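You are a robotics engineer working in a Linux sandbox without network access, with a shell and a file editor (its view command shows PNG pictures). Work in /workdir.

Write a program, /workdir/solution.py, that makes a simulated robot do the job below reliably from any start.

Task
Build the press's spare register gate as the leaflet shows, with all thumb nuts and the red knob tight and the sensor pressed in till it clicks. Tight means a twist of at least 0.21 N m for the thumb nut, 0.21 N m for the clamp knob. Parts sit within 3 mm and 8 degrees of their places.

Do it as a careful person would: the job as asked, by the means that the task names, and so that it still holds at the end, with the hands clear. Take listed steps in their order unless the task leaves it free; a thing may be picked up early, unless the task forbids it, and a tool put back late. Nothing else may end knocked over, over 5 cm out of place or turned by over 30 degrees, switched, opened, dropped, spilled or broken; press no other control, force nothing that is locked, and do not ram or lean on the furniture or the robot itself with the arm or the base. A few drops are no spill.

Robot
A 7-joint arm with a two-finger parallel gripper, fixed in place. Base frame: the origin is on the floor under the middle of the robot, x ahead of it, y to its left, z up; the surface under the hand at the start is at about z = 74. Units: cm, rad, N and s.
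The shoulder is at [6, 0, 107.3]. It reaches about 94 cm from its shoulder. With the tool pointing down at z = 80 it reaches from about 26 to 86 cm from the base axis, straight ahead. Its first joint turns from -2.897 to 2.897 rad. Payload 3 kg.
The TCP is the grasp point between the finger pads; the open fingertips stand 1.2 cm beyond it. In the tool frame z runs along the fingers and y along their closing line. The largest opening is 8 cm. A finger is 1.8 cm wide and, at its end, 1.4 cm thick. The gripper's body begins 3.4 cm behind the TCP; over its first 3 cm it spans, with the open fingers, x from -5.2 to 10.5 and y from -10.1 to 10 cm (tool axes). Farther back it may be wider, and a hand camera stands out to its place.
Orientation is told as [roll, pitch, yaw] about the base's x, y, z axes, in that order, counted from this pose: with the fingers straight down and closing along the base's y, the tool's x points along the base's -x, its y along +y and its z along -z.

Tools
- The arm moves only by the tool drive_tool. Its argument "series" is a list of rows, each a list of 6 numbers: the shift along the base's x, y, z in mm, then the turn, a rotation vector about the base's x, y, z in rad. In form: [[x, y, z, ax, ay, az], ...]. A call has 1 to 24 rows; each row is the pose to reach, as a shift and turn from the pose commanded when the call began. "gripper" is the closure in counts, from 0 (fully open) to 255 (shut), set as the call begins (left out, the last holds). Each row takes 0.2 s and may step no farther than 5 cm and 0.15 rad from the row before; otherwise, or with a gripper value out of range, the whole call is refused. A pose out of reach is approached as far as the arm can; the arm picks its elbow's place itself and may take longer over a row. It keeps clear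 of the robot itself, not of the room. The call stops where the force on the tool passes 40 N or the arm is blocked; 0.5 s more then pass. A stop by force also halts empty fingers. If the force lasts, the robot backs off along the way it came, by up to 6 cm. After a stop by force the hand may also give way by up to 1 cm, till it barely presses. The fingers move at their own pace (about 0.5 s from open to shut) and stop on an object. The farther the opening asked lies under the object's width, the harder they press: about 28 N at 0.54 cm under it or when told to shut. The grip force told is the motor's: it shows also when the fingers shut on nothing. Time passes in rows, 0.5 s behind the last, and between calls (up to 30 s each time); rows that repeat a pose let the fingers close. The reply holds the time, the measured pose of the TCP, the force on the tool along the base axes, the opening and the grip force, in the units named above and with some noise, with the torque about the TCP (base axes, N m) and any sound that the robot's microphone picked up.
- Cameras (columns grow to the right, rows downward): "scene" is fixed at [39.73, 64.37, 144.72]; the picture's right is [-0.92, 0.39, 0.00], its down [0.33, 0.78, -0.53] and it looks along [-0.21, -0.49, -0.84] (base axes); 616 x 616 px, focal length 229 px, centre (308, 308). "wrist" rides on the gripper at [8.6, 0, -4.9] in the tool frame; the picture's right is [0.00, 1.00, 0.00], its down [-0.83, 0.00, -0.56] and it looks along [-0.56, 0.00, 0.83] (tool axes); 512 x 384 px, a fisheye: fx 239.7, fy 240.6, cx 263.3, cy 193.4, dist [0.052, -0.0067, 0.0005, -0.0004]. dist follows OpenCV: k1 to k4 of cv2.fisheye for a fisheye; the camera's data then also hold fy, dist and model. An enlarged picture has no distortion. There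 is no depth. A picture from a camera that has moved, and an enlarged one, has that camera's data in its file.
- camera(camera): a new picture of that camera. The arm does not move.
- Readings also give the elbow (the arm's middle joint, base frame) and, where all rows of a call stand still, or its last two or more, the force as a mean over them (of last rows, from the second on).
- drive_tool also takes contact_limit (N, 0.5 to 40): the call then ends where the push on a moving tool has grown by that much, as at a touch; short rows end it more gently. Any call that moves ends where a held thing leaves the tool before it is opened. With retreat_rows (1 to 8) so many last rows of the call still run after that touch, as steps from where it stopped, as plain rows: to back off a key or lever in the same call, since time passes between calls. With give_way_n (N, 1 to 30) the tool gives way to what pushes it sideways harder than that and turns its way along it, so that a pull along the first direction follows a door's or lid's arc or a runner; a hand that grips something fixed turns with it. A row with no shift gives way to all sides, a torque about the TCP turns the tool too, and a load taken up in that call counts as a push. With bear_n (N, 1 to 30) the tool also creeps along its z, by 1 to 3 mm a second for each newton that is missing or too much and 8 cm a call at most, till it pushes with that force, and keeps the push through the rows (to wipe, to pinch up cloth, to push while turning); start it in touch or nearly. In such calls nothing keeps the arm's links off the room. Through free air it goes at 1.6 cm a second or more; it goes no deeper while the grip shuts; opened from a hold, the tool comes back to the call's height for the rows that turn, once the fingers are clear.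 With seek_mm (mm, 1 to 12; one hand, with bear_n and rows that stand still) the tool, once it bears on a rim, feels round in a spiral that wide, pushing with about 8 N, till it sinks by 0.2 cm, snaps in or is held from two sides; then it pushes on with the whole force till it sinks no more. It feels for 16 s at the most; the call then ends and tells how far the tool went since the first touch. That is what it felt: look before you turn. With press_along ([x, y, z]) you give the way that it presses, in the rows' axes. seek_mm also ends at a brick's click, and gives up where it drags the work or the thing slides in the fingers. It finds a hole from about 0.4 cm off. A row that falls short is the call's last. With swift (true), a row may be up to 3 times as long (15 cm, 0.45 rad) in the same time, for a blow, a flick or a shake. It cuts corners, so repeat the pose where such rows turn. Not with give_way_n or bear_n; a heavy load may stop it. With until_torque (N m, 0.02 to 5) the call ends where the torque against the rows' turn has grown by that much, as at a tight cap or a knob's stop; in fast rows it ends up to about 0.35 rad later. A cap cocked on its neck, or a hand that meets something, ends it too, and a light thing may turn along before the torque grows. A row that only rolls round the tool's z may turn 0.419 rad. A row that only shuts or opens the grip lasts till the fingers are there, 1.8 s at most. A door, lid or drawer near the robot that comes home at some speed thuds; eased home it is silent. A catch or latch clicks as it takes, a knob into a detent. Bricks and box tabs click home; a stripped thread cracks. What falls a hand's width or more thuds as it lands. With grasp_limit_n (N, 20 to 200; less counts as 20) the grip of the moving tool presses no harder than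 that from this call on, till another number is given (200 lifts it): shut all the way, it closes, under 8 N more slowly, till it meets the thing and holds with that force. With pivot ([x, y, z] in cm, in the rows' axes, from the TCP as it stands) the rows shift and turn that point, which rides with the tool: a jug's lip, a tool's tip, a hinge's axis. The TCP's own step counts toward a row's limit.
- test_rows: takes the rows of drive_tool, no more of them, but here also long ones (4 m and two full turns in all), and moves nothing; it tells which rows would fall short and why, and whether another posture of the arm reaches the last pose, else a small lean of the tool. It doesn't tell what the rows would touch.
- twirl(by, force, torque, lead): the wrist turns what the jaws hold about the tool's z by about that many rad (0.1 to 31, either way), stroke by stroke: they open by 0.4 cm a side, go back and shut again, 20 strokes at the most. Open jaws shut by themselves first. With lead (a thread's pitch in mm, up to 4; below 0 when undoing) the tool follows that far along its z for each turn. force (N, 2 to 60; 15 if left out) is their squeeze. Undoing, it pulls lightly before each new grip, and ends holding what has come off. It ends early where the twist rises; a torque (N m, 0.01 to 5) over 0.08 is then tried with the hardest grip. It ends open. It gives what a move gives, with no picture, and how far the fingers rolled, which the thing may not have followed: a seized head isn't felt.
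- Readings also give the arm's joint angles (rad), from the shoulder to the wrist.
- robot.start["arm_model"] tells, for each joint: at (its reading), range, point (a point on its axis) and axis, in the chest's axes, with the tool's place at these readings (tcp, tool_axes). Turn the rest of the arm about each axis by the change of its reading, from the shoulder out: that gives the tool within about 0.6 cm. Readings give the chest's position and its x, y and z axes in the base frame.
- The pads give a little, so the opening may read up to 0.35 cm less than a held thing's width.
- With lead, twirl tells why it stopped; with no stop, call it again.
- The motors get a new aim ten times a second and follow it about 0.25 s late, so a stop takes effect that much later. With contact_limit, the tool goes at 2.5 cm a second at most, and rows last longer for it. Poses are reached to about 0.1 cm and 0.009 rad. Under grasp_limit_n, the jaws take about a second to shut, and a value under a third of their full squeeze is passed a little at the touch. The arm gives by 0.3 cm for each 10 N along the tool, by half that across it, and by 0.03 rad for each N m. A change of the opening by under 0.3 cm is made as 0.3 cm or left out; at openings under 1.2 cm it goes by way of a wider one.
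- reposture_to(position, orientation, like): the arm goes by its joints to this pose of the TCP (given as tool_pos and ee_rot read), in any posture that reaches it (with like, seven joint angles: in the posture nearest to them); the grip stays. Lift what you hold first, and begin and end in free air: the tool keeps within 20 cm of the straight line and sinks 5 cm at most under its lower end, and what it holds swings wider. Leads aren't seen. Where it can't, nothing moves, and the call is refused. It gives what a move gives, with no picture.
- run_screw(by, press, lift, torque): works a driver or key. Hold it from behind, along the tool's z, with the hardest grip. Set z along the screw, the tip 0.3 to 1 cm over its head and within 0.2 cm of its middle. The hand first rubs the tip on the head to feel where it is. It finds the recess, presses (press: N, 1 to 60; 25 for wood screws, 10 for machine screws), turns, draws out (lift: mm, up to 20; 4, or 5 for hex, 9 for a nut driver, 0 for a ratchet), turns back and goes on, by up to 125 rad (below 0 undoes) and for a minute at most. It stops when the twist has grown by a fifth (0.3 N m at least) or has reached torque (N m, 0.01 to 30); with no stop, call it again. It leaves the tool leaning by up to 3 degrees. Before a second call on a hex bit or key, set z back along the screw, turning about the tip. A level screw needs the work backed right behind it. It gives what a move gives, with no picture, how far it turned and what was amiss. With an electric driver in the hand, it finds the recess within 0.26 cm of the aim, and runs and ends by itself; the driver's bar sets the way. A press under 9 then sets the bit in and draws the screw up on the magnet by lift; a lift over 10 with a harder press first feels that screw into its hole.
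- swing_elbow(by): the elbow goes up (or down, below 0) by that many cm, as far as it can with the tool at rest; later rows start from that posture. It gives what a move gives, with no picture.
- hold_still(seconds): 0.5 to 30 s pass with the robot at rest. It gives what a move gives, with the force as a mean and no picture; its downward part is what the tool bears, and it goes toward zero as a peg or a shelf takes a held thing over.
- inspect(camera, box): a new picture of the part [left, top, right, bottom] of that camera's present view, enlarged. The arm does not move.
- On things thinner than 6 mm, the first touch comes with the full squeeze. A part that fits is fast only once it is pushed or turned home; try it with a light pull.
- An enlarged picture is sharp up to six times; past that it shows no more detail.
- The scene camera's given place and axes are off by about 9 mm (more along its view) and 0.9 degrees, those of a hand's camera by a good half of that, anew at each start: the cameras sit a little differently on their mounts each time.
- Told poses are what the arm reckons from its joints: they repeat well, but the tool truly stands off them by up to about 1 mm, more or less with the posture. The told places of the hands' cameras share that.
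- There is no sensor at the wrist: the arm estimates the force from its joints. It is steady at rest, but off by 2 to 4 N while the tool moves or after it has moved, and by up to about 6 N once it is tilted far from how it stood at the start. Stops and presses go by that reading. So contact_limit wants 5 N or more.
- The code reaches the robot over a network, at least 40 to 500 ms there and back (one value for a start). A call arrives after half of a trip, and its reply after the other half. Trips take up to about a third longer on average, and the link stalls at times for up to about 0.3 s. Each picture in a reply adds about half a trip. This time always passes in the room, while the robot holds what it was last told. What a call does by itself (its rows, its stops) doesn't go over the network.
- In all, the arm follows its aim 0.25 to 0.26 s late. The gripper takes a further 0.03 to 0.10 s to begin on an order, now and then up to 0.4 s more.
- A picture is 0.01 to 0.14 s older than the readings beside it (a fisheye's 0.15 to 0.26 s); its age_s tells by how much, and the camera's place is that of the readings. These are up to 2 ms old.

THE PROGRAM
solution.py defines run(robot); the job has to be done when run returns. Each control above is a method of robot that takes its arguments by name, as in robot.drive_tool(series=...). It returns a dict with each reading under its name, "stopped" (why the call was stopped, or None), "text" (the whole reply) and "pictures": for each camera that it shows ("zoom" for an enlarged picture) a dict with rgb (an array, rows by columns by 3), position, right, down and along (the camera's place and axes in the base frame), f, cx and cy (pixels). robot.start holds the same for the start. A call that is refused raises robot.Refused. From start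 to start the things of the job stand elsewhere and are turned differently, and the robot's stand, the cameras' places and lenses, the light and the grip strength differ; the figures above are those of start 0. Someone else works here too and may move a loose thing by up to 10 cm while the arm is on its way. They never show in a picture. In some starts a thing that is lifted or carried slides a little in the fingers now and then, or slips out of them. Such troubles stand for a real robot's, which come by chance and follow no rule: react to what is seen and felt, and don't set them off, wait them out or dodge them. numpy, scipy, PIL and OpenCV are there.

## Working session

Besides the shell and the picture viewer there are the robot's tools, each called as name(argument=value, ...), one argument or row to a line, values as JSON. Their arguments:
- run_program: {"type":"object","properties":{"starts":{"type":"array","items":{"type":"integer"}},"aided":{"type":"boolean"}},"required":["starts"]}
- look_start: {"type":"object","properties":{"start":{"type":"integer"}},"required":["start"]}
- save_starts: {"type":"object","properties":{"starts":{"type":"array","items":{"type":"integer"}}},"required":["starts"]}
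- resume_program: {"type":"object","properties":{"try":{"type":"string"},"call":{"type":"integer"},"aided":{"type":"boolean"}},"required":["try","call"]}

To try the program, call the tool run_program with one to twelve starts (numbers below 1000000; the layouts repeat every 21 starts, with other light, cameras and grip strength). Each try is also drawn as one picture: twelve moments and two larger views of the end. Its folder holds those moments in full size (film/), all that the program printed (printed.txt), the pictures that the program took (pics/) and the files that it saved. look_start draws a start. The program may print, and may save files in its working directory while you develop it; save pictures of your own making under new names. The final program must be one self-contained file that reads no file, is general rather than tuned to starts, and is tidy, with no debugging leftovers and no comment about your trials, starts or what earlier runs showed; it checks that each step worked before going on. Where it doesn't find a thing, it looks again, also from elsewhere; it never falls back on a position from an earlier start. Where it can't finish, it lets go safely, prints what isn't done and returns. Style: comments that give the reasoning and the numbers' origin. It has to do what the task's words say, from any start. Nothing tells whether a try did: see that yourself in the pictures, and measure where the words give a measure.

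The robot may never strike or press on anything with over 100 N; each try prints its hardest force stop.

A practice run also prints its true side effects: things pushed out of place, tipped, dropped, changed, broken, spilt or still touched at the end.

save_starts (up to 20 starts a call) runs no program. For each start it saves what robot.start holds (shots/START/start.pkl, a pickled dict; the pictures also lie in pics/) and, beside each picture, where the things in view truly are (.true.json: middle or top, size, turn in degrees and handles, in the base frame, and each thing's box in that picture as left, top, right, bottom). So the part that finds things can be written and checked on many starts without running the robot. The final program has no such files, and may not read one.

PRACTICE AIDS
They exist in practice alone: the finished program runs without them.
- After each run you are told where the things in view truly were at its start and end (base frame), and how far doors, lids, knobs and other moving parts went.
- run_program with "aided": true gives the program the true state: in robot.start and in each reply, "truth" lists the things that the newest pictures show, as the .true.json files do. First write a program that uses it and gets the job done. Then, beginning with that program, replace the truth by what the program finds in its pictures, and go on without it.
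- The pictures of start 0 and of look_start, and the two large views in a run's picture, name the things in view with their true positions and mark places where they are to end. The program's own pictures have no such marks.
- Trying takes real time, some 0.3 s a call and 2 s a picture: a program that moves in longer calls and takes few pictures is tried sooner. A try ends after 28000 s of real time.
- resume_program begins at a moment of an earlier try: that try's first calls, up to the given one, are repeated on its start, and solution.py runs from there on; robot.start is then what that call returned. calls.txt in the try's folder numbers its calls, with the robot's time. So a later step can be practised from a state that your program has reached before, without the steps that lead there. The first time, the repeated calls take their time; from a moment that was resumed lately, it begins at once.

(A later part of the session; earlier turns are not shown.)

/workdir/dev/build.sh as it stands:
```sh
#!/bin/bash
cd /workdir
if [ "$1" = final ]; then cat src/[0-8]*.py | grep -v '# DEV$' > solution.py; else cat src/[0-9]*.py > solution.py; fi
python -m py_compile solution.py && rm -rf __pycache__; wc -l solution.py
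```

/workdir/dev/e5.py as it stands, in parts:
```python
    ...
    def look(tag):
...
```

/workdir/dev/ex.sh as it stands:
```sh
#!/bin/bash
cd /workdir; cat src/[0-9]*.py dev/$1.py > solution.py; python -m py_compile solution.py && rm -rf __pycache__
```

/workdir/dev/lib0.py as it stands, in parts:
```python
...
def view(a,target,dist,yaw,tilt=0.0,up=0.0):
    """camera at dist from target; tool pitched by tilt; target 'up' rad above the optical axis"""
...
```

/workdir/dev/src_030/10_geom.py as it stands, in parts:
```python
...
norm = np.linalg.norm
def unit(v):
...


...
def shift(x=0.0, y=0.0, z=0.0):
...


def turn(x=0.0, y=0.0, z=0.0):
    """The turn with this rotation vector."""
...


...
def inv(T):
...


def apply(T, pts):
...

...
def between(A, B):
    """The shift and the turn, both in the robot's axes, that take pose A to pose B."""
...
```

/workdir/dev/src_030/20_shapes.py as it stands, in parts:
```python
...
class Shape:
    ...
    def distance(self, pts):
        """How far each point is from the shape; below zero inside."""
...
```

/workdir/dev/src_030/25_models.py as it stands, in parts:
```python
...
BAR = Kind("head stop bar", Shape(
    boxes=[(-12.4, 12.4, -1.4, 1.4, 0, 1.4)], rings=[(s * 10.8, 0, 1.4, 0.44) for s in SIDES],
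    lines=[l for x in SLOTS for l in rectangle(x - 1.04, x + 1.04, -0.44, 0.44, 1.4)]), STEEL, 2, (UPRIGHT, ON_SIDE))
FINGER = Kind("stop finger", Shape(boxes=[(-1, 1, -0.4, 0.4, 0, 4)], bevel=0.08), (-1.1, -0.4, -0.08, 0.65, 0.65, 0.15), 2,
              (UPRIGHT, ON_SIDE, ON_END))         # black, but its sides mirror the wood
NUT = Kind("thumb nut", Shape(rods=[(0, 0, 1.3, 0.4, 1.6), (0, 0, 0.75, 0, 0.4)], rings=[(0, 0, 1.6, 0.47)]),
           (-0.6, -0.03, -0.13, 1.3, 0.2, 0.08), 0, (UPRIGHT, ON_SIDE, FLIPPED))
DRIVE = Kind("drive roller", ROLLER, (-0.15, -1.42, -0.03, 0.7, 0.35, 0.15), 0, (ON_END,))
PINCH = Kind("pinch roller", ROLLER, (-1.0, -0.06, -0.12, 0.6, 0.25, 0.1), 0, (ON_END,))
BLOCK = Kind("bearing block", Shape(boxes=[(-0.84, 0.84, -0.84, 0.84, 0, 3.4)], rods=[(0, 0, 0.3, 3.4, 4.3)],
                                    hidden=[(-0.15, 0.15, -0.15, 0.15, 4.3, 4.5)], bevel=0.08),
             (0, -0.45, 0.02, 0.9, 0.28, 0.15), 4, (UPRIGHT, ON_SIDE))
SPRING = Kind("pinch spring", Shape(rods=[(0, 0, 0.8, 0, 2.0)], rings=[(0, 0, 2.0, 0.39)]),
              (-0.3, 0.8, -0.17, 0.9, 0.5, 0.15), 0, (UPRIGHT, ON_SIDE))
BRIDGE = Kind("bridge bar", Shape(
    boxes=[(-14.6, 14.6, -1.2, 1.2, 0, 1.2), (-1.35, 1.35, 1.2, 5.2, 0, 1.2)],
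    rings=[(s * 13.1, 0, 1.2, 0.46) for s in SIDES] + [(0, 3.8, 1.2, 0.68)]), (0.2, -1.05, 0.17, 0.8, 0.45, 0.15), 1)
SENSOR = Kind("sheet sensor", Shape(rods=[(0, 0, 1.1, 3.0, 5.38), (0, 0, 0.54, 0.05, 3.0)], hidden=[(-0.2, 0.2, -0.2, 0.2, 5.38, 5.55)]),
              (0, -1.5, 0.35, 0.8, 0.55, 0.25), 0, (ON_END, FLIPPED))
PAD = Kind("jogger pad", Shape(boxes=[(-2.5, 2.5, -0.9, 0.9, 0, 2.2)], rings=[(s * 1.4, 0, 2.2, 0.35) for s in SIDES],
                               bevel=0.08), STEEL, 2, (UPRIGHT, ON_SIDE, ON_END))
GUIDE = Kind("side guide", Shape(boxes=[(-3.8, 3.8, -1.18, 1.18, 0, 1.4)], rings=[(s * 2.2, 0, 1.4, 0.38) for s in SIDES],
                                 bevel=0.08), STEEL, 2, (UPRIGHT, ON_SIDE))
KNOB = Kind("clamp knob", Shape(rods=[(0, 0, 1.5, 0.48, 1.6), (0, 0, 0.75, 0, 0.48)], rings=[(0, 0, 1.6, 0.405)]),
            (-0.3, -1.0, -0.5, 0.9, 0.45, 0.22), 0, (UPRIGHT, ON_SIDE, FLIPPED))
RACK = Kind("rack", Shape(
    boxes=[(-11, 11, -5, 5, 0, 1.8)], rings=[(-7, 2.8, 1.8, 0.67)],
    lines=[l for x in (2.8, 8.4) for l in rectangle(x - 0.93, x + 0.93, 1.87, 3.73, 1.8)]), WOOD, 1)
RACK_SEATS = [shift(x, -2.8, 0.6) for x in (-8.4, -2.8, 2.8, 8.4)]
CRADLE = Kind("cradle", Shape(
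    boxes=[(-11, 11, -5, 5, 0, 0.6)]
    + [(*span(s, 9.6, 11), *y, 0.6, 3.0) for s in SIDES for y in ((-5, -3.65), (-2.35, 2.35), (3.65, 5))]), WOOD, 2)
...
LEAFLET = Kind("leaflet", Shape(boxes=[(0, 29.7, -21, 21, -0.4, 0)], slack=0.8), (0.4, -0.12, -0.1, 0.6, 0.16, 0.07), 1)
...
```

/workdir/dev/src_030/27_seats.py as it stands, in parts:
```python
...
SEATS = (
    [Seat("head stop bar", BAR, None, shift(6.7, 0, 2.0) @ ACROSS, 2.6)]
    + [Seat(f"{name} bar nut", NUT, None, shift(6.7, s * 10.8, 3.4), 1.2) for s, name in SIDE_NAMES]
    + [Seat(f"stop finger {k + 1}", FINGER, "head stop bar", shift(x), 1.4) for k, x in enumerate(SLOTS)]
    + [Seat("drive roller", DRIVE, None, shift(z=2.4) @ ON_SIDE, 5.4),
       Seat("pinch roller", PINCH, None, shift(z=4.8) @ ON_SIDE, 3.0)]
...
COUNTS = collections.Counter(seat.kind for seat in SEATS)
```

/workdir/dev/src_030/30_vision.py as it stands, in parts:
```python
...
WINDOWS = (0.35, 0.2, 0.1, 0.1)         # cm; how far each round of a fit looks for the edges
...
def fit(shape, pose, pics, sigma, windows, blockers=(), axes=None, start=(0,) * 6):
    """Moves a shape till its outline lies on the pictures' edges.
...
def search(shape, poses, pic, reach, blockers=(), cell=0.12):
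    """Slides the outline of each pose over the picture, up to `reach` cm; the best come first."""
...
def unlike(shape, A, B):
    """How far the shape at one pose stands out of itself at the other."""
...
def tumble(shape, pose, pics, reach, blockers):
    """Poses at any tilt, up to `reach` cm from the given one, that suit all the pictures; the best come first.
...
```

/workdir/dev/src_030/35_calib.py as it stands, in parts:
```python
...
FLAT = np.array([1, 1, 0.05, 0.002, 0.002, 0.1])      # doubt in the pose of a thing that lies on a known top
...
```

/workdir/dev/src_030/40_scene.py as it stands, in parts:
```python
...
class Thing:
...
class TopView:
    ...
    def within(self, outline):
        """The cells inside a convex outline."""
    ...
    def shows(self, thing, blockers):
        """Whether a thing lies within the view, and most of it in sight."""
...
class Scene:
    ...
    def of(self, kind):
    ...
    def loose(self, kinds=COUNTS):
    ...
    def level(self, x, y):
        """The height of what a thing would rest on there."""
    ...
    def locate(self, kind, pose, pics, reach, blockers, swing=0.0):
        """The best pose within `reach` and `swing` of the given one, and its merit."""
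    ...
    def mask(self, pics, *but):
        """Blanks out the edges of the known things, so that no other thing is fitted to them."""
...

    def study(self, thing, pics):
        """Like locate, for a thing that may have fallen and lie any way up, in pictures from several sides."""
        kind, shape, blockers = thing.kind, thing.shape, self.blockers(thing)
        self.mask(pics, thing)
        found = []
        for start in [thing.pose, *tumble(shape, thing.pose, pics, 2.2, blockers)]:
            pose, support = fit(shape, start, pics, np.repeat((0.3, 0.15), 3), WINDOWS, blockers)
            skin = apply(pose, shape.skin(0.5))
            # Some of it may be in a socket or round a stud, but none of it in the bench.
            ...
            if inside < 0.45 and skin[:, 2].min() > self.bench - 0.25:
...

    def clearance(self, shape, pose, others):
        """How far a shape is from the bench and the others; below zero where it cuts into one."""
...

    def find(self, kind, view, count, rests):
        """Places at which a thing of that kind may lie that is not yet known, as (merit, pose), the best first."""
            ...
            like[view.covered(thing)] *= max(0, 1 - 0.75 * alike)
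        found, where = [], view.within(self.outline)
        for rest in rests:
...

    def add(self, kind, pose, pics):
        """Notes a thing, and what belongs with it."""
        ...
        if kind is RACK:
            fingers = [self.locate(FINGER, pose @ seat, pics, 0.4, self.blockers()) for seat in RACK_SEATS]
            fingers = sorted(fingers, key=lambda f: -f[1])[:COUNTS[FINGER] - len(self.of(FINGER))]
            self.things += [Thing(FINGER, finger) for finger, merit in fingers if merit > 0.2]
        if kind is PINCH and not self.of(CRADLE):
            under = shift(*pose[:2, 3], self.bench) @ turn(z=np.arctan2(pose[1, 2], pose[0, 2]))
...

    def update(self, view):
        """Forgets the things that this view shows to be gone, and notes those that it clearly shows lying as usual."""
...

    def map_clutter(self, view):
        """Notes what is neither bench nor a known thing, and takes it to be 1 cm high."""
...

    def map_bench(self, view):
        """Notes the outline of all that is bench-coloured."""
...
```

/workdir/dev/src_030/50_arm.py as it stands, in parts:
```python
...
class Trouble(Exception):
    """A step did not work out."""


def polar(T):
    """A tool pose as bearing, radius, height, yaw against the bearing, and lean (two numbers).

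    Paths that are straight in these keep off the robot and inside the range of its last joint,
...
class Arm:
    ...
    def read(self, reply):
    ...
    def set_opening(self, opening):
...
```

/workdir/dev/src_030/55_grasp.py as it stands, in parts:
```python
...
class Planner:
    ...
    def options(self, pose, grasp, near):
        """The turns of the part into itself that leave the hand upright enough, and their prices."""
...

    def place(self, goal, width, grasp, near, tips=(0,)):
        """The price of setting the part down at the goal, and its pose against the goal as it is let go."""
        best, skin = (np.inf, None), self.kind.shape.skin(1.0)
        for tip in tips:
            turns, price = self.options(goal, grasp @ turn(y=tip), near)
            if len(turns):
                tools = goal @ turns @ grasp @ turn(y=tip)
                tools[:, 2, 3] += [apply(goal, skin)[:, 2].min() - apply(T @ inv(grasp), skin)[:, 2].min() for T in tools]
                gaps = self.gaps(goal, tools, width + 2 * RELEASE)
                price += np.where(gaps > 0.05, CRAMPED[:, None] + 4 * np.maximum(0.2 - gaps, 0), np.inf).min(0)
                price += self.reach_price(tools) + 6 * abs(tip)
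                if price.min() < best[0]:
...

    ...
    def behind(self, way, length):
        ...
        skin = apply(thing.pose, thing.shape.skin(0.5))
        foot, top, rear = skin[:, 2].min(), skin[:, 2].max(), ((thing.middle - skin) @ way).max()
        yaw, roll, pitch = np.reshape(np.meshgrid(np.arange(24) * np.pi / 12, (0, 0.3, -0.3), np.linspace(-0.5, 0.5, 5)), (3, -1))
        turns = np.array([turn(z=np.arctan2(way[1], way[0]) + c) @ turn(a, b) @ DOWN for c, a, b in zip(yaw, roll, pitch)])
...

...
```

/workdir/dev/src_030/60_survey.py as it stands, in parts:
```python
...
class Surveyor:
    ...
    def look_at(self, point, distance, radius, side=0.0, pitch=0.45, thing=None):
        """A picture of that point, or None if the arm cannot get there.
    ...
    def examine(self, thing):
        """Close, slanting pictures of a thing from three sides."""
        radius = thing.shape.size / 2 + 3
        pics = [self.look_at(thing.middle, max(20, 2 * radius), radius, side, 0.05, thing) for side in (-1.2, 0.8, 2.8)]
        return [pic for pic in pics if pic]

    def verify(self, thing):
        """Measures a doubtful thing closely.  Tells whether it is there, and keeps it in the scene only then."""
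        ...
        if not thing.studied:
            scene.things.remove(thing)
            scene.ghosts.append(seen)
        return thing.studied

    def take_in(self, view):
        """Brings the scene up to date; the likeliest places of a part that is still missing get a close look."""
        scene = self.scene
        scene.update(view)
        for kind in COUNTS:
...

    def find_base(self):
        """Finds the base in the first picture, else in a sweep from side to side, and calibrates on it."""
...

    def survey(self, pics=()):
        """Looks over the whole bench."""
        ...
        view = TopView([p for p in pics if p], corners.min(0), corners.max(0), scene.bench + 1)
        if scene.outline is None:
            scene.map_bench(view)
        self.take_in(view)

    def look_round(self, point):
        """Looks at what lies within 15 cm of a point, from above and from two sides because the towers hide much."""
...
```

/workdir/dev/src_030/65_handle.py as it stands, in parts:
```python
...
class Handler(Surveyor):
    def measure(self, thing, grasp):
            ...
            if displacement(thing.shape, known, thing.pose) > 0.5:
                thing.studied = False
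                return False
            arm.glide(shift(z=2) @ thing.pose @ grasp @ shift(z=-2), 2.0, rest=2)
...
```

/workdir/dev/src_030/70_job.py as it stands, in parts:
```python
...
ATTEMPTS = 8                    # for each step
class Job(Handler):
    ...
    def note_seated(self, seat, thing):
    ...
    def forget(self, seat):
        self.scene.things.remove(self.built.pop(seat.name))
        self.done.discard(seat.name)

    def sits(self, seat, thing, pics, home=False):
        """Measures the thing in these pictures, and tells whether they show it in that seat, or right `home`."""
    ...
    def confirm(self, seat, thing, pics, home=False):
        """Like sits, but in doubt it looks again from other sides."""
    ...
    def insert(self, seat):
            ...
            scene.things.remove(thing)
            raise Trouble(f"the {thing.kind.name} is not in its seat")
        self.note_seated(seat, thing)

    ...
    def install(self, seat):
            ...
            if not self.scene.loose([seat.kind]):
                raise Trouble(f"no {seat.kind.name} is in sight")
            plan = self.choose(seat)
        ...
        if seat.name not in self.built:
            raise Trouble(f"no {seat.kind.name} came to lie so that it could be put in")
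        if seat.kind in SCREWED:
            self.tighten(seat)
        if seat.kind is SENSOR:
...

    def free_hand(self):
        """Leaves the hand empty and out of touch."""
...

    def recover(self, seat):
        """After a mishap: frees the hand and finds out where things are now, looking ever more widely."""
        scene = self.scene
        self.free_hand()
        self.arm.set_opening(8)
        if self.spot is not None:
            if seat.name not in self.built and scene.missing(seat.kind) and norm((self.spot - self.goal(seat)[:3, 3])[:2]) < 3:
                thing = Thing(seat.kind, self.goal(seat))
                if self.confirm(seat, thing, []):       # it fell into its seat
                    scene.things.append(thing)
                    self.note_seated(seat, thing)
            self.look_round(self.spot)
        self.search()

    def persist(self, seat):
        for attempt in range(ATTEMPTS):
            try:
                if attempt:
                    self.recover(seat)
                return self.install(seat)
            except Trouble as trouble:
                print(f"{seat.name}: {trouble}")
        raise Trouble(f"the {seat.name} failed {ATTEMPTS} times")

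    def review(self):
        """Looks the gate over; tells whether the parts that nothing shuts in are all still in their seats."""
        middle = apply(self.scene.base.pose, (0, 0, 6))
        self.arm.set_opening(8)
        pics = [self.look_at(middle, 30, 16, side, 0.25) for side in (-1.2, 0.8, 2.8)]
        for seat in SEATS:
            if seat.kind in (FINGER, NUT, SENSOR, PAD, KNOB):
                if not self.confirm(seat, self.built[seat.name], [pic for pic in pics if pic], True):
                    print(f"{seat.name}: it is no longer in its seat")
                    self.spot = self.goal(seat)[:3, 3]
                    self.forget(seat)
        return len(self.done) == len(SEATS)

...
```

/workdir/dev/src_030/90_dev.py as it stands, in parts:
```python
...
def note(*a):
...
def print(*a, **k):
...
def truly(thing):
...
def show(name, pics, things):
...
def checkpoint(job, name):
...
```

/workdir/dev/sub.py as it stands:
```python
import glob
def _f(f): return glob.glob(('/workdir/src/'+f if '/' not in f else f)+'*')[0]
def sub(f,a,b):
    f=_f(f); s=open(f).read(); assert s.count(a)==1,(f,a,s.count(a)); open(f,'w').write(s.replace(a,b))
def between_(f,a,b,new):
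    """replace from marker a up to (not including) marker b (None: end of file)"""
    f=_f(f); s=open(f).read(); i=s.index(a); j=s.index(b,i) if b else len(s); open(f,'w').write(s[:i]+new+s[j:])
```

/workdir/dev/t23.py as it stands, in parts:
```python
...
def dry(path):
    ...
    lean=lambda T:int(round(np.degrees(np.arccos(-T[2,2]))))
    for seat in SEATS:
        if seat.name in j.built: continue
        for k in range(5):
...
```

```bash
cd /workdir && cat > /tmp/ed1.py <<'EOF'
exec(open('dev/sub.py').read())
# --- study with levelling
between_('40', '    def study(self, thing, pics):', '    def clearance(', '''    def settled(self, kind, pose):
        """The pose made level on the nearest face, and set on what is under it if it is within 3 mm of that."""
        faces = np.vstack([np.eye(3), -np.eye(3)])
        if not kind.spins:
            faces[0] = unit(pose[2, :3] * (1, 1, 0) + 1e-9)
        up = pose[:3, :3] @ faces[(faces @ pose[2, :3]).argmax()]
        middle = shift(*apply(pose, kind.shape.middle))
        pose = middle @ turn(*unit(np.cross(up, (0, 0, 1)) + 1e-9) * np.arccos(min(up[2], 1))) @ inv(middle) @ pose
        gap = apply(pose, kind.shape.skin(0.5))[:, 2].min() - self.level(*middle[:2, 3])
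        return shift(z=-gap * (abs(gap) < 0.3)) @ pose

    def study(self, thing, pics):
        """Like locate, for a thing that may have fallen and lie any way up, in pictures from several sides."""
        kind, shape, blockers = thing.kind, thing.shape, self.blockers(thing)

        def judge(start, sigma):
            pose, support = fit(shape, start, pics, sigma, WINDOWS, blockers)
            skin = apply(pose, shape.skin(0.5))
            # Some of it may be in a socket or round a stud, but none of it in the bench.
            inside = np.any([other.distance(apply(inv(T), skin)) < -0.2 for other, T in blockers], 0).mean()
            possible = inside < 0.45 and skin[:, 2].min() > self.bench - 0.25
            return pose, possible * self.merit(kind, pose, support, pics, blockers)

        self.mask(pics, thing)
        starts = [thing.pose, *tumble(shape, thing.pose, pics, 2.2, blockers)]
        free = max((judge(start, np.repeat((0.3, 0.15), 3)) for start in starts), key=lambda f: f[1])
        flat = judge(self.settled(kind, free[0]), FLAT)
        note("  study", free[1], flat[1], between(free[0], flat[0]))  # DEV
        return flat if flat[1] > free[1] - 0.05 else free           # lying flat is by far the likelier

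''')
# --- find: rack seats
sub('40', '''    def find(self, kind, view, count, rests):''', '''    def racked(self, pics):
        """As find, for the rack's slots.  Fingers show poorly there, so their being in a slot counts for much."""
        poses = [rack.pose @ seat for rack in self.of(RACK) for seat in RACK_SEATS]
        poses = [pose for pose in poses if all(norm((t.pose - pose)[:3, 3]) > 1 for t in self.of(FINGER))]
        found = [self.locate(FINGER, pose, pics, 0.4, self.blockers()) for pose in poses]
        return sorted([(merit + 0.35, pose) for pose, merit in found if merit > 0.2], key=lambda f: -f[0])

    def find(self, kind, view, count, rests):''')
sub('40', '''        found, where = [], view.within(self.outline)''', '''        found, where = self.racked(view.pics) if kind is FINGER else [], view.within(self.outline)''')
sub('40', '''            fingers = [self.locate(FINGER, pose @ seat, pics, 0.4, self.blockers()) for seat in RACK_SEATS]
            fingers = sorted(fingers, key=lambda f: -f[1])[:COUNTS[FINGER] - len(self.of(FINGER))]
            self.things += [Thing(FINGER, finger) for finger, merit in fingers if merit > 0.2]
''', '''            self.things += [Thing(FINGER, finger) for _, finger in self.racked(pics)[:self.missing(FINGER)]]
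''')
between_('40', '    def update(self, view):', '    def map_clutter(', '''    def disbelieve(self, thing, pose):
        """Forgets a thing, and keeps the next searches off the pose at which it seemed to be."""
        self.things.remove(thing)
        self.ghosts.append(Thing(thing.kind, pose))

    def recheck(self, view):
        """Forgets the things that this view shows to be gone; returns the parts of which it leaves a doubt."""
        doubted = []
        for thing in self.loose() + self.of(RACK) + self.of(CRADLE):
            if not thing.studied and view.shows(thing, self.blockers(thing)):
                merit = self.locate(thing.kind, thing.pose, view.pics, 0.5, self.blockers(thing), 0.1)[1]
                if merit < 0.3: note("gone", thing.kind.name, merit)  # DEV
                if 0.1 < merit < 0.3 and thing.kind in COUNTS:
                    doubted.append(thing)
                elif merit < 0.3:
                    self.things.remove(thing)
        return doubted

    def discover(self, view):
        """Notes the things that this view clearly shows lying as usual; returns the new parts."""
        known = self.loose()
        # Large and boldly coloured things come first, and then no longer mislead the search for the others.
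        for kind in (LEAFLET, RACK, DRIVE, PINCH, BRIDGE, BAR, GUIDE, PAD, SENSOR, KNOB, SPRING, BLOCK, NUT, FINGER):
            missing = (COUNTS[kind] or 1) - len(self.of(kind))
            if missing > 0:
                for merit, pose in self.find(kind, view, missing, kind.rests[:1]):
                    if merit > (0.55 if COUNTS[kind] else 0.35):
                        note("found", kind.name, (inv(self.base.pose) @ pose)[:3, 3], pose[2, :3], merit)  # DEV
                        self.add(kind, pose, view.pics)
        return [thing for thing in self.loose() if thing not in known]

''')
between_('60', '    def verify(self, thing):', '    def find_base(', '''    def verify(self, thing, pics=None):
        """Measures a doubtful thing closely.  Tells whether it is there, and keeps it in the scene only then."""
        scene, seen = self.scene, thing.pose
        pics = pics or self.examine(thing)
        thing.pose, merit = scene.study(thing, pics) if pics else (thing.pose, 0)
        note("verify", thing.kind.name, apply(inv(scene.base.pose) @ seen, thing.shape.middle), apply(inv(scene.base.pose), thing.middle), thing.pose[2, :3], merit, truly(thing))  # DEV
        if pics: show("verify", pics, [thing])  # DEV
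        thing.studied = merit > 0.5
        if not thing.studied:
            scene.disbelieve(thing, seen)
        return thing.studied

    def take_in(self, view):
        """Brings the scene up to date; the likeliest places of a part that is still missing get a close look."""
        scene, first = self.scene, len(self.scene.things) == 1
        for thing in scene.recheck(view):
            self.verify(thing)
        for thing in scene.discover(view):
            if not first:               # it may have fallen, and a nut upside down looks much the same from above
                self.verify(thing)
        scene.mask(view.pics)
        for kind in COUNTS:
            if scene.missing(kind):
                for merit, pose in scene.find(kind, view, scene.missing(kind) + 2, kind.rests):
                    if merit > 0.15 and scene.missing(kind):
                        note("maybe", kind.name, merit)  # DEV
                        scene.things.append(Thing(kind, pose))
                        self.verify(scene.things[-1])
        scene.map_clutter(view)

''')
sub('60', '''        radius = thing.shape.size / 2 + 3
        pics = [self.look_at(thing.middle, max(20''', '''        radius = thing.shape.size / 2 + 3
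        self.arm.set_opening(8)
        pics = [self.look_at(thing.middle, max(20''')
# --- tipping
sub('55', '''        best, skin = (np.inf, None), self.kind.shape.skin(1.0)
        for tip in tips:
            turns, price = self.options(goal, grasp @ turn(y=tip), near)
            if len(turns):
                tools = goal @ turns @ grasp @ turn(y=tip)
                tools[:, 2, 3] += [apply(goal, skin)[:, 2].min() - apply(T @ inv(grasp), skin)[:, 2].min() for T in tools]
''', '''        best, skin = (np.inf, None), self.kind.shape.skin(1.0)
        for tip in tips:
            turns, price = self.options(goal, grasp @ turn(y=tip), near)
            if len(turns):
                tools = goal @ turns @ grasp @ turn(y=tip)
                tools[:, 2, 3] += [apply(goal, skin)[:, 2].min() - apply(T @ inv(grasp), skin)[:, 2].min() for T in tools]
                if tip:
                    price += [0 if self.settles(T @ inv(grasp), goal @ S, T[:3, 1]) else np.inf for T, S in zip(tools, turns)]
''')
sub('55', '''    def place(self, goal, width''', '''    def settles(self, pose, rest, hinge):
        """Whether the part, let go tipped about that axis, falls to that rest: its middle has to be over its foot."""
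        shape = self.kind.shape
        heights = apply(rest, shape.skin(0.5))[:, 2]
        foot = (shape.skin(0.5)[heights < heights.min() + 0.05] - shape.middle) @ pose[:3, :3].T @ np.cross(hinge, (0, 0, 1))
        return foot.min() < -0.15 and foot.max() > 0.15

    def place(self, goal, width''')
sub('55', '''        foot, top, rear = skin[:, 2].min(), skin[:, 2].max(), ((thing.middle - skin) @ way).max()
''', '''        foot, top = skin[:, 2].min(), skin[:, 2].max()
        rear = ((thing.middle - skin) @ way)[np.abs(np.cross(thing.middle - skin, way)[:, 2]) < 1.2].max()
''')
sub('65', '''                thing.studied = False
                raise Trouble(f"no way''', '''                scene.disbelieve(thing, thing.pose)
                raise Trouble(f"no way''')
# --- job
sub('70', '''        self.scene.things.remove(self.built.pop(seat.name))
        self.done.discard(seat.name)
''', '''        """The part counts as loose again."""
        self.built.pop(seat.name).seated = False
        self.done.discard(seat.name)
''')
sub('70', '''            scene.things.remove(thing)
            raise Trouble(f"the {thing.kind.name} is not in its seat")''', '''            raise Trouble(f"the {thing.kind.name} is not in its seat")''')
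between_('70', '    def recover(self, seat):', '    def review(', '''    def recover(self, seat):
        """After a mishap: frees the hand and finds out where things are now, looking ever more widely."""
        scene, goal = self.scene, self.goal(seat)
        self.free_hand()
        self.arm.set_opening(8)
        if self.spot is not None:
            at_seat = seat.name not in self.built and norm((self.spot - goal[:3, 3])[:2]) < 3
            if at_seat and scene.missing(seat.kind):
                scene.things.append(Thing(seat.kind, goal))         # it may have fallen into its seat
            for thing in scene.loose():
                if norm((thing.middle - self.spot)[:2]) < 3:
                    pics = self.examine(thing)
                    if at_seat and thing.kind is seat.kind and self.sits(seat, thing, pics):
                        return self.note_seated(seat, thing)
                    self.verify(thing, pics)
            self.look_round(self.spot)
        self.search()

    def persist(self, seat):
        lost = 0
        for attempt in range(ATTEMPTS):
            try:
                if attempt:
                    self.recover(seat)
                return self.install(seat)
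            except Trouble as trouble:
                print(f"{seat.name}: {trouble}")
                lost += isinstance(trouble, Lost)
            if lost == 2:               # two full searches have not turned it up
                break
        raise Trouble(f"the {seat.name} failed {attempt + 1} times")

''')
sub('70', 'raise Trouble(f"no {seat.kind.name} is in sight")', 'raise Lost(f"no {seat.kind.name} is in sight")')
sub('50', '''    """A step did not work out."""
''', '''    """A step did not work out."""


class Lost(Trouble):
    """The part for a step is nowhere to be seen."""
''')
between_('70', '''        for seat in SEATS:
            if seat.kind in (FINGER, NUT''', '''        return len(self.done) == len(SEATS)''', '''        pics = [pic for pic in pics if pic]
        for seat in SEATS:
            thing = self.built[seat.name]
            if seat.kind in (FINGER, NUT, SENSOR, PAD, KNOB) and not self.confirm(seat, thing, pics, True):
                print(f"{seat.name}: it is no longer right home")
                self.done.discard(seat.name)
                if not self.sits(seat, thing, pics):
                    self.forget(seat)
''')
EOF
python /tmp/ed1.py && dev/build.sh && sed -n 1,40p dev/t23.py && cat dev/t28.py
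```

```text
2286 solution.py
exec(open('/workdir/dev/st.py').read())
def dry(path):
    j=load_job(path,None); S=j.scene; out=f'{path.split("/")[1]} n{len(S.things)} c{len(S.clutter)}: '; t=time.time()
    lean=lambda T:int(round(np.degrees(np.arccos(-T[2,2]))))
    for seat in SEATS:
        if seat.name in j.built: continue
        for k in range(5):
            try: p=j.choose(seat)
            except Trouble: 
                out+=f'{seat.kind.name.split()[-1]} NONE; '
                if not S.loose([seat.kind]): S.things.append(Thing(seat.kind,np.eye(4)))
                p=Plan(0,S.loose([seat.kind])[0],0,0,None,None); break
            if p.price>2 or p.stage is not None: out+=f'{p.thing.kind.name.split()[-1]} {p.price:.1f}/{lean(p.thing.pose@p.grasp)}/w{p.width}'+('t' if p.play<.3 else '')+('->S ' if p.stage is not None else '; ')
            if p.stage is None: break
            p.thing.pose=p.stage
        th=p.thing; th.pose=j.goal(seat); th.seated=True; j.built[seat.name]=th
        if seat.kind in SCREWED: out+=f'arc{Planner(j.arm,S,th).arc(th.pose,HOLDS[th.kind][0][2],shift(z=1.55)@DOWN)[2]:.1f} '
    print(out,round(time.time()-t),flush=True)
if __name__=='__main__':
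    for r in sys.argv[1:]: dry(sorted(glob.glob(f'runs/{r}/state*.pkl'))[0])
# dropped parts: random rests and places, dry plan
exec(open('/workdir/dev/st.py').read())
rng=np.random.default_rng(int(sys.argv[1])); kinds=[KINDS[k] for k in sys.argv[2].split(',')]; N=int(sys.argv[3])
files=[f for r in sys.argv[4:] for f in glob.glob(f'runs/{r}/state*.pkl')]
lean=lambda T:int(round(np.degrees(np.arccos(-T[2,2]))))
n=0
while n<N:
    f=files[rng.integers(len(files))]; j=load_job(f,None); S=j.scene
    seat=next((s for s in SEATS if s.name not in j.built),None)
    if seat is None or seat.kind not in kinds: continue
    loose=S.loose([seat.kind]); th=loose[0]
    for t in loose[1:]: S.things.remove(t)
    for _ in range(200):
        a=rng.uniform() if rng.uniform()<.5 else 0
        p=th.middle*(1-a)+a*j.goal(seat)[:3,3]+rng.normal(0,3,3); r=rng.integers(len(th.kind.bench_rests))
        pose=shift(*p[:2],S.bench)@turn(z=rng.uniform(0,6.3))@th.kind.bench_rests[r]
        pts=apply(pose,th.shape.skin(.5))
        if S.inland(p)>2 and all(t.shape.distance(apply(inv(t.pose),pts)).min()>0.05 for t in S.things if t is not th): break
    else: continue
    th.pose=pose; n+=1; t0=time.time(); where=apply(inv(S.base.pose),th.middle)[:2].round(1); out=''
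    near=min((t.shape.distance(apply(inv(t.pose),pts)).min(),t.kind.name) for t in S.things if t is not th)
    for k in range(7):
        try: p=j.choose(seat)
        except Trouble: out+='NONE'; break
        out+=('' if p.thing is th else p.thing.kind.name)+f'{p.price:.1f}/{lean(p.thing.pose@p.grasp)}/w{p.width} '
        if p.stage is None: break
        p.thing.pose=p.stage
    else: out+='LOOP'
    print(f.split('/')[1][4:],seat.name,'rest',r,where,f'{near[0]:.1f} {near[1]}:',out,round(time.time()-t0),flush=True)
```

```bash
cd /workdir && cat > /tmp/ed2.py <<'EOF'
exec(open('dev/sub.py').read())
sub('60', '''        self.arm.set_opening(8)
        pics = [self.look_at(thing.middle, max(20''', '''        pics = [self.look_at(thing.middle, max(20''')
sub('60', '''    def take_in(self, view):''', '''    def take_in(self, view, first=False):''')
sub('60', '''        scene, first = self.scene, len(self.scene.things) == 1
''', '''        scene = self.scene
''')
sub('60', '''        if scene.outline is None:
            scene.map_bench(view)
        self.take_in(view)
''', '''        first = scene.outline is None
        if first:
            scene.map_bench(view)
        self.take_in(view, first)
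''')
sub('70', '''so that it could be put in")
''', '''so that it could be put in")
        self.spot = self.goal(seat)[:3, 3]
''')
EOF
python /tmp/ed2.py && cat > dev/everify.py <<'EOF'

# ---- verify every part, and the best false candidates
class Job(Job):
    def take_in(self, view, first=False):
        self.view = view
        return super().take_in(view, first)
    def build(self):
        self.survey(self.find_base()); self.search()
        scene = self.scene; checkpoint(self, "verify all")
        out = []
        for thing in scene.loose():
            was = thing.pose; pics = self.examine(thing); t0 = time.process_time()
            pose, merit = scene.study(thing, pics)
            note("TRUE", thing.kind.name, merit, "unlike", unlike(thing.shape, pose, was), apply(pose, thing.shape.middle) - thing.middle, pose[2, :3], time.process_time() - t0)
            show("true", pics, [Thing(thing.kind, pose)])
        for kind in (FINGER, NUT, BLOCK, SPRING, PAD, GUIDE, KNOB, SENSOR):
            for m, pose in scene.find(kind, self.view, 2, kind.rests):
                if m > 0.15:
                    thing = Thing(kind, pose); scene.things.append(thing); pics = self.examine(thing)
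                    thing.pose, merit = scene.study(thing, pics) if pics else (pose, 0)
                    note("FALSE", kind.name, m, merit, apply(inv(scene.base.pose), thing.middle))
                    if pics: show("false", pics, [thing])
                    scene.things.remove(thing)
_Job = Job
EOF
dev/ex.sh everify
```

```text
(no output)
```

run_program(
  starts=[0,8,14,16,18,19],
)

```text
start 0: the program ran to its end; ended at 46 s after 26 calls; force stops 0; side effects: none; picture: runs/031_start0/film.png
truly, at the start (base frame, cm): drive roller middle [12.2, 78.8, 76.6], turned 38.0 degrees; pinch roller middle [8.5, 83.5, 76.6], turned 38.0 degrees; bridge bar middle [15.6, 69.2, 74.6], turned 46.0 degrees; head stop bar middle [24.2, 66.4, 74.7], turned 50.0 degrees; stop finger middle [61.7, 41.8, 76.6], turned -51.0 degrees; stop finger middle [65.2, 37.5, 76.6], turned -51.0 degrees; stop finger middle [68.7, 33.1, 76.6], turned -51.0 degrees; stop finger middle [72.2, 28.8, 76.6], turned -51.0 degrees; bearing block middle [73.8, 51.4, 76.2], turned -135.0 degrees; pinch spring middle [52.4, 20.3, 75.0], turned -118.0 degrees; bearing block middle [51.5, 25.5, 76.2], turned -133.0 degrees; pinch spring middle [63.9, 47.6, 75.0], turned -110.0 degrees; side guide middle [23.4, 38.6, 74.7], turned 129.0 degrees; jogger pad middle [34.4, 26.4, 75.1], turned 46.0 degrees; clamp knob middle [49.6, 15.3, 74.8], turned -62.0 degrees; sheet sensor middle [74.7, 40.8, 75.1], turned 176.0 degrees
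truly, at the end (base frame, cm): drive roller middle [12.2, 78.8, 76.6], turned 38.0 degrees; pinch roller middle [8.5, 83.5, 76.6], turned 38.0 degrees; bridge bar middle [15.6, 69.2, 74.6], turned 46.0 degrees; head stop bar middle [24.2, 66.4, 74.7], turned 50.0 degrees; stop finger middle [61.7, 41.8, 76.6], turned -51.0 degrees; stop finger middle [65.2, 37.5, 76.6], turned -51.0 degrees; stop finger middle [68.7, 33.1, 76.6], turned -51.0 degrees; stop finger middle [72.2, 28.8, 76.6], turned -51.0 degrees; bearing block middle [73.8, 51.4, 76.2], turned -135.0 degrees; pinch spring middle [52.4, 20.3, 75.0], turned -118.0 degrees; bearing block middle [51.5, 25.5, 76.2], turned -133.0 degrees; pinch spring middle [63.9, 47.6, 75.0], turned -110.0 degrees; side guide middle [23.4, 38.6, 74.7], turned 129.0 degrees; jogger pad middle [34.4, 26.4, 75.1], turned 46.0 degrees; clamp knob middle [49.6, 15.3, 74.8], turned -62.0 degrees; sheet sensor middle [74.7, 40.8, 75.1], turned 176.0 degrees
Traceback (most recent call last):
  File "solution.py", line 2281, in run
    _run(robot)
    ~~~~^^^^^^^
  File "solution.py", line 2169, in run
    job.build()
    ~~~~~~~~~^^
  File "solution.py", line 2296, in build
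    scene = self.scene; checkpoint(self, "verify all")
                        ~~~~~~~~~~^^^^^^^^^^^^^^^^^^^^
  File "solution.py", line 2246, in checkpoint
    Saver(f).dump((STATE["calls"], job))
    ~~~~~~~~~~~~~^^^^^^^^^^^^^^^^^^^^^^^
_pickle.PicklingError: Can't pickle <class '<run_path>.TopView'>: import of module '<run_path>' failed

real 106s

start 8: the program ran to its end; ended at 46 s after 26 calls; force stops 0; side effects: none; picture: runs/031_start8/film.png
truly, at the start (base frame, cm): drive roller middle [8.2, 66.6, 76.6], turned 49.0 degrees; pinch roller middle [3.7, 70.5, 76.6], turned 49.0 degrees; bridge bar middle [18.4, 64.4, 74.6], turned 44.0 degrees; head stop bar middle [19.8, 53.3, 74.7], turned 46.0 degrees; stop finger middle [58.7, 35.8, 76.6], turned -32.0 degrees; stop finger middle [63.5, 32.8, 76.6], turned -32.0 degrees; stop finger middle [68.2, 29.8, 76.6], turned -32.0 degrees; stop finger middle [73.0, 26.8, 76.6], turned -32.0 degrees; bearing block middle [52.5, 49.1, 76.2], turned -140.0 degrees; pinch spring middle [60.6, 10.0, 75.0], turned -93.0 degrees; bearing block middle [40.4, 22.8, 76.2], turned 22.0 degrees; pinch spring middle [36.0, 16.5, 75.0], turned 40.0 degrees; side guide middle [56.6, 21.0, 74.7], turned 42.0 degrees; jogger pad middle [56.3, 1.5, 75.1], turned 57.0 degrees; clamp knob middle [52.8, 13.6, 74.8], turned -150.0 degrees; sheet sensor middle [47.3, 25.9, 75.1], turned 0.0 degrees
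truly, at the end (base frame, cm): drive roller middle [8.2, 66.6, 76.6], turned 49.0 degrees; pinch roller middle [3.7, 70.5, 76.6], turned 49.0 degrees; bridge bar middle [18.4, 64.4, 74.6], turned 44.0 degrees; head stop bar middle [19.8, 53.3, 74.7], turned 46.0 degrees; stop finger middle [58.7, 35.8, 76.6], turned -32.0 degrees; stop finger middle [63.5, 32.8, 76.6], turned -32.0 degrees; stop finger middle [68.2, 29.8, 76.6], turned -32.0 degrees; stop finger middle [73.0, 26.8, 76.6], turned -32.0 degrees; bearing block middle [52.5, 49.1, 76.2], turned -140.0 degrees; pinch spring middle [60.6, 10.0, 75.0], turned -93.0 degrees; bearing block middle [40.4, 22.8, 76.2], turned 22.0 degrees; pinch spring middle [36.0, 16.5, 75.0], turned 40.0 degrees; side guide middle [56.6, 21.0, 74.7], turned 42.0 degrees; jogger pad middle [56.3, 1.5, 75.1], turned 57.0 degrees; clamp knob middle [52.8, 13.6, 74.8], turned -150.0 degrees; sheet sensor middle [47.3, 25.9, 75.1], turned 0.0 degrees
Traceback (most recent call last):
  File "solution.py", line 2281, in run
    _run(robot)
    ~~~~^^^^^^^
  File "solution.py", line 2169, in run
    job.build()
    ~~~~~~~~~^^
  File "solution.py", line 2296, in build
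    scene = self.scene; checkpoint(self, "verify all")
                        ~~~~~~~~~~^^^^^^^^^^^^^^^^^^^^
  File "solution.py", line 2246, in checkpoint
    Saver(f).dump((STATE["calls"], job))
    ~~~~~~~~~~~~~^^^^^^^^^^^^^^^^^^^^^^^
_pickle.PicklingError: Can't pickle <class '<run_path>.TopView'>: import of module '<run_path>' failed

real 106s

start 14: the program ran to its end; ended at 89 s after 32 calls; force stops 0; side effects: none; picture: runs/031_start14/film.png
truly, at the start (base frame, cm): drive roller middle [3.8, 68.8, 76.6], turned 44.0 degrees; pinch roller middle [-0.4, 73.1, 76.6], turned 44.0 degrees; bridge bar middle [7.1, 60.7, 74.6], turned 43.0 degrees; head stop bar middle [16.3, 57.8, 74.7], turned 38.0 degrees; stop finger middle [52.7, 34.9, 76.6], turned -48.0 degrees; stop finger middle [56.5, 30.8, 76.6], turned -48.0 degrees; stop finger middle [60.3, 26.6, 76.6], turned -48.0 degrees; stop finger middle [64.0, 22.5, 76.6], turned -48.0 degrees; bearing block middle [26.9, 44.8, 76.8], turned 166.0 degrees; pinch spring middle [65.3, 39.9, 75.0], turned 66.0 degrees; bearing block middle [34.6, 37.1, 76.8], turned 126.0 degrees; pinch spring middle [47.9, 15.2, 75.0], turned 7.0 degrees; side guide middle [27.6, 22.6, 74.7], turned -137.0 degrees; jogger pad middle [61.6, 34.0, 75.1], turned 57.0 degrees; clamp knob middle [50.8, 42.0, 74.8], turned -39.0 degrees; sheet sensor middle [40.9, 15.9, 75.1], turned 51.0 degrees
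truly, at the end (base frame, cm): drive roller middle [3.8, 68.8, 76.6], turned 44.0 degrees; pinch roller middle [-0.4, 73.1, 76.6], turned 44.0 degrees; bridge bar middle [7.1, 60.7, 74.6], turned 43.0 degrees; head stop bar middle [16.3, 57.8, 74.7], turned 38.0 degrees; stop finger middle [52.7, 34.9, 76.6], turned -48.0 degrees; stop finger middle [56.5, 30.8, 76.6], turned -48.0 degrees; stop finger middle [60.3, 26.6, 76.6], turned -48.0 degrees; stop finger middle [64.0, 22.5, 76.6], turned -48.0 degrees; bearing block middle [26.9, 44.8, 76.8], turned 166.0 degrees; pinch spring middle [65.3, 39.9, 75.0], turned 66.0 degrees; bearing block middle [34.6, 37.1, 76.8], turned 126.0 degrees; pinch spring middle [47.9, 15.2, 75.0], turned 7.0 degrees; side guide middle [27.6, 22.6, 74.7], turned -137.0 degrees; jogger pad middle [61.6, 34.0, 75.1], turned 57.0 degrees; clamp knob middle [50.8, 42.0, 74.8], turned -39.0 degrees; sheet sensor middle [40.9, 15.9, 75.1], turned 51.0 degrees
Traceback (most recent call last):
  File "solution.py", line 2281, in run
    _run(robot)
    ~~~~^^^^^^^
  File "solution.py", line 2169, in run
    job.build()
    ~~~~~~~~~^^
  File "solution.py", line 2296, in build
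    scene = self.scene; checkpoint(self, "verify all")
                        ~~~~~~~~~~^^^^^^^^^^^^^^^^^^^^
  File "solution.py", line 2246, in checkpoint
    Saver(f).dump((STATE["calls"], job))
    ~~~~~~~~~~~~~^^^^^^^^^^^^^^^^^^^^^^^
_pickle.PicklingError: Can't pickle <class '<run_path>.TopView'>: import of module '<run_path>' failed

real 146s

start 16: the program ran to its end; ended at 51 s after 26 calls; force stops 0; side effects: none; picture: runs/031_start16/film.png
truly, at the start (base frame, cm): drive roller middle [48.9, 57.7, 76.6], turned -2.0 degrees; pinch roller middle [49.1, 63.7, 76.6], turned -2.0 degrees; bridge bar middle [52.1, 47.0, 74.6], turned 0.0 degrees; head stop bar middle [43.9, 38.9, 74.7], turned -173.0 degrees; stop finger middle [65.5, -3.4, 76.6], turned -95.0 degrees; stop finger middle [65.0, -9.0, 76.6], turned -95.0 degrees; stop finger middle [64.5, -14.6, 76.6], turned -95.0 degrees; stop finger middle [64.1, -20.1, 76.6], turned -95.0 degrees; bearing block middle [36.2, 27.9, 76.2], turned 100.0 degrees; pinch spring middle [42.7, -7.7, 75.0], turned 128.0 degrees; bearing block middle [34.5, -30.2, 76.2], turned 64.0 degrees; pinch spring middle [71.0, 24.0, 75.0], turned -138.0 degrees; side guide middle [35.0, 2.4, 74.7], turned 1.0 degrees; jogger pad middle [44.8, -1.8, 75.1], turned 123.0 degrees; clamp knob middle [49.4, -15.5, 74.8], turned 63.0 degrees; sheet sensor middle [60.4, 0.8, 75.1], turned -94.0 degrees
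truly, at the end (base frame, cm): drive roller middle [48.9, 57.7, 76.6], turned -2.0 degrees; pinch roller middle [49.1, 63.7, 76.6], turned -2.0 degrees; bridge bar middle [52.1, 47.0, 74.6], turned 0.0 degrees; head stop bar middle [43.9, 38.9, 74.7], turned -173.0 degrees; stop finger middle [65.5, -3.4, 76.6], turned -95.0 degrees; stop finger middle [65.0, -9.0, 76.6], turned -95.0 degrees; stop finger middle [64.5, -14.6, 76.6], turned -95.0 degrees; stop finger middle [64.1, -20.1, 76.6], turned -95.0 degrees; bearing block middle [36.2, 27.9, 76.2], turned 100.0 degrees; pinch spring middle [42.7, -7.7, 75.0], turned 128.0 degrees; bearing block middle [34.5, -30.2, 76.2], turned 64.0 degrees; side guide middle [35.0, 2.4, 74.7], turned 1.0 degrees; jogger pad middle [44.8, -1.8, 75.1], turned 123.0 degrees; clamp knob middle [49.4, -15.5, 74.8], turned 63.0 degrees; sheet sensor middle [60.4, 0.8, 75.1], turned -94.0 degrees; thumb nut middle [42.6, 3.6, 74.8], turned -177.0 degrees
Traceback (most recent call last):
  File "solution.py", line 2281, in run
    _run(robot)
    ~~~~^^^^^^^
  File "solution.py", line 2169, in run
    job.build()
    ~~~~~~~~~^^
  File "solution.py", line 2296, in build
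    scene = self.scene; checkpoint(self, "verify all")
                        ~~~~~~~~~~^^^^^^^^^^^^^^^^^^^^
  File "solution.py", line 2246, in checkpoint
    Saver(f).dump((STATE["calls"], job))
    ~~~~~~~~~~~~~^^^^^^^^^^^^^^^^^^^^^^^
_pickle.PicklingError: Can't pickle <class '<run_path>.TopView'>: import of module '<run_path>' failed

real 79s

start 18: the program ran to its end; ended at 51 s after 26 calls; force stops 0; side effects: none; picture: runs/031_start18/film.png
truly, at the start (base frame, cm): drive roller middle [53.2, 60.7, 76.6], turned -5.0 degrees; pinch roller middle [53.7, 66.7, 76.6], turned -5.0 degrees; bridge bar middle [55.4, 52.7, 74.6], turned 1.0 degrees; head stop bar middle [54.9, 45.3, 74.7], turned 5.0 degrees; stop finger middle [63.1, 1.9, 76.6], turned -90.0 degrees; stop finger middle [63.1, -3.7, 76.6], turned -90.0 degrees; stop finger middle [63.1, -9.3, 76.6], turned -90.0 degrees; stop finger middle [63.1, -14.9, 76.6], turned -90.0 degrees; bearing block middle [70.1, -6.9, 76.2], turned -11.0 degrees; pinch spring middle [32.8, 12.5, 75.0], turned -12.0 degrees; bearing block middle [42.3, -13.2, 76.2], turned -35.0 degrees; pinch spring middle [37.2, 0.5, 75.0], turned -106.0 degrees; side guide middle [34.2, -20.5, 74.7], turned 101.0 degrees; jogger pad middle [37.3, -13.3, 75.1], turned -40.0 degrees; clamp knob middle [67.0, 24.3, 74.8], turned 152.0 degrees; sheet sensor middle [39.9, 2.8, 75.1], turned 86.0 degrees
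truly, at the end (base frame, cm): drive roller middle [53.2, 60.7, 76.6], turned -5.0 degrees; pinch roller middle [53.7, 66.7, 76.6], turned -5.0 degrees; bridge bar middle [55.4, 52.7, 74.6], turned 1.0 degrees; head stop bar middle [54.9, 45.3, 74.7], turned 5.0 degrees; stop finger middle [63.1, 1.9, 76.6], turned -90.0 degrees; stop finger middle [63.1, -3.7, 76.6], turned -90.0 degrees; stop finger middle [63.1, -9.3, 76.6], turned -90.0 degrees; stop finger middle [63.1, -14.9, 76.6], turned -90.0 degrees; bearing block middle [70.1, -6.9, 76.2], turned -11.0 degrees; pinch spring middle [32.8, 12.5, 75.0], turned -12.0 degrees; bearing block middle [42.3, -13.2, 76.2], turned -35.0 degrees; pinch spring middle [37.2, 0.5, 75.0], turned -106.0 degrees; side guide middle [34.2, -20.5, 74.7], turned 101.0 degrees; jogger pad middle [37.3, -13.3, 75.1], turned -40.0 degrees; clamp knob middle [67.0, 24.3, 74.8], turned 152.0 degrees; sheet sensor middle [39.9, 2.8, 75.1], turned 86.0 degrees
Traceback (most recent call last):
  File "solution.py", line 2281, in run
    _run(robot)
    ~~~~^^^^^^^
  File "solution.py", line 2169, in run
    job.build()
    ~~~~~~~~~^^
  File "solution.py", line 2296, in build
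    scene = self.scene; checkpoint(self, "verify all")
                        ~~~~~~~~~~^^^^^^^^^^^^^^^^^^^^
  File "solution.py", line 2246, in checkpoint
    Saver(f).dump((STATE["calls"], job))
    ~~~~~~~~~~~~~^^^^^^^^^^^^^^^^^^^^^^^
_pickle.PicklingError: Can't pickle <class '<run_path>.TopView'>: import of module '<run_path>' failed

real 79s

start 19: the program ran to its end; ended at 174 s after 53 calls; force stops 0; side effects: none; picture: runs/031_start19/film.png
truly, at the start (base frame, cm): drive roller middle [-0.1, 73.6, 76.6], turned 47.0 degrees; pinch roller middle [-4.5, 77.7, 76.6], turned 47.0 degrees; bridge bar middle [12.8, 74.8, 74.6], turned 48.0 degrees; head stop bar middle [13.4, 63.4, 74.7], turned 52.0 degrees; stop finger middle [55.7, 42.9, 76.6], turned -48.0 degrees; stop finger middle [59.5, 38.7, 76.6], turned -48.0 degrees; stop finger middle [63.2, 34.5, 76.6], turned -48.0 degrees; stop finger middle [66.9, 30.3, 76.6], turned -48.0 degrees; bearing block middle [38.3, 46.5, 76.8], turned 129.0 degrees; pinch spring middle [37.6, 32.6, 75.0], turned 6.0 degrees; bearing block middle [30.9, 26.4, 76.2], turned -21.0 degrees; pinch spring middle [48.5, 23.4, 75.0], turned 16.0 degrees; side guide middle [50.4, 51.4, 74.7], turned 147.0 degrees; jogger pad middle [52.7, 14.4, 75.1], turned 43.0 degrees; clamp knob middle [26.6, 30.4, 74.8], turned -165.0 degrees; sheet sensor middle [38.9, 16.1, 75.1], turned 112.0 degrees
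truly, at the end (base frame, cm): drive roller middle [-0.1, 73.6, 76.6], turned 47.0 degrees; pinch roller middle [-4.5, 77.7, 76.6], turned 47.0 degrees; bridge bar middle [12.8, 74.8, 74.6], turned 48.0 degrees; head stop bar middle [13.4, 63.4, 74.7], turned 52.0 degrees; stop finger middle [55.7, 42.9, 76.6], turned -48.0 degrees; stop finger middle [59.5, 38.7, 76.6], turned -48.0 degrees; stop finger middle [63.2, 34.5, 76.6], turned -48.0 degrees; stop finger middle [66.9, 30.3, 76.6], turned -48.0 degrees; bearing block middle [38.3, 46.5, 76.8], turned 129.0 degrees; pinch spring middle [37.6, 32.6, 75.0], turned 6.0 degrees; bearing block middle [30.9, 26.4, 76.2], turned -21.0 degrees; pinch spring middle [48.5, 23.4, 75.0], turned 16.0 degrees; side guide middle [50.4, 51.4, 74.7], turned 147.0 degrees; jogger pad middle [52.7, 14.4, 75.1], turned 43.0 degrees; clamp knob middle [26.6, 30.4, 74.8], turned -165.0 degrees; sheet sensor middle [38.9, 16.1, 75.1], turned 112.0 degrees
Traceback (most recent call last):
  File "solution.py", line 2281, in run
    _run(robot)
    ~~~~^^^^^^^
  File "solution.py", line 2169, in run
    job.build()
    ~~~~~~~~~^^
  File "solution.py", line 2296, in build
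    scene = self.scene; checkpoint(self, "verify all")
                        ~~~~~~~~~~^^^^^^^^^^^^^^^^^^^^
  File "solution.py", line 2246, in checkpoint
    Saver(f).dump((STATE["calls"], job))
    ~~~~~~~~~~~~~^^^^^^^^^^^^^^^^^^^^^^^
_pickle.PicklingError: Can't pickle <class '<run_path>.TopView'>: import of module '<run_path>' failed

real 224s
```

```bash
cd /workdir && grep -v -E "found" runs/031_start19/log.txt | cut -c1-170 | grep -v -E "^ |Trace|_pickle" | head -20; grep -v -E "found" runs/031_start14/log.txt | cut -c1-170 | grep -v -E "^ |Trace|_pickle"| head; sed -i 's/scene = self.scene; checkpoint(self, "verify all")/scene = self.scene; view = self.__dict__.pop("view"); checkpoint(self, "verify all"); self.view = view/' dev/everify.py; dev/ex.sh everify
```

```text
[12 22s] calibrated [ 0.198 -0.334  0.039] [29.999 51.214 73.912] 0.658 6
[26 44s] maybe thumb nut 0.426
[32 81s]   study 0.711 0.073 [-0.667 -0.317  0.17   0.522 -0.449  0.   ]
[32 81s] verify thumb nut [ 33.633 -20.973   1.376] [ 33.103 -23.873   3.983] [-0.618 -0.147 -0.772] 0.711 
[32 81s] maybe bearing block 0.398
[39 110s]   study 0.538 0.484 [-0.085 -0.133 -0.041 -0.036  0.024 -0.049]
[39 110s] verify bearing block [ 2.47  -9.165  2.882] [ 2.584 -9.13   2.955] [0.042 0.01  0.999] 0.538 
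[39 110s] maybe pinch spring 0.529
[46 144s]   study 0.966 0.964 [-0.005  0.008 -0.003  0.006  0.004  0.   ]
[46 144s] verify pinch spring [ -6.374 -32.765   1.039] [ -6.427 -32.77    1.126] [-0.  0.  1.] 0.964 
[46 144s] maybe sheet sensor 0.542
[53 174s]   study 0.743 0.709 [-0.006 -0.002 -0.06   0.016  0.006 -0.002]
[53 174s] verify sheet sensor [-18.338 -31.145   1.128] [-18.413 -31.207   1.151] [-0.829  0.559 -0.001] 0.709 
[53 174s] ===== verify all real 224s

[53 174s] PRINT real 224s
[12 22s] calibrated [-0.075  0.245 -0.295] [30.015 44.174 73.948] 0.526 6
[26 44s] maybe bearing block 0.614
[32 88s]   study 0.601 0.606 [-0.003  0.011 -0.007  0.005 -0.001 -0.008]
[32 88s] verify bearing block [-1.801 -8.3    2.868] [-1.775 -8.314  2.87 ] [-0.001 -0.     1.   ] 0.606 
[32 88s] ===== verify all real 146s

[32 88s] PRINT real 146s
```

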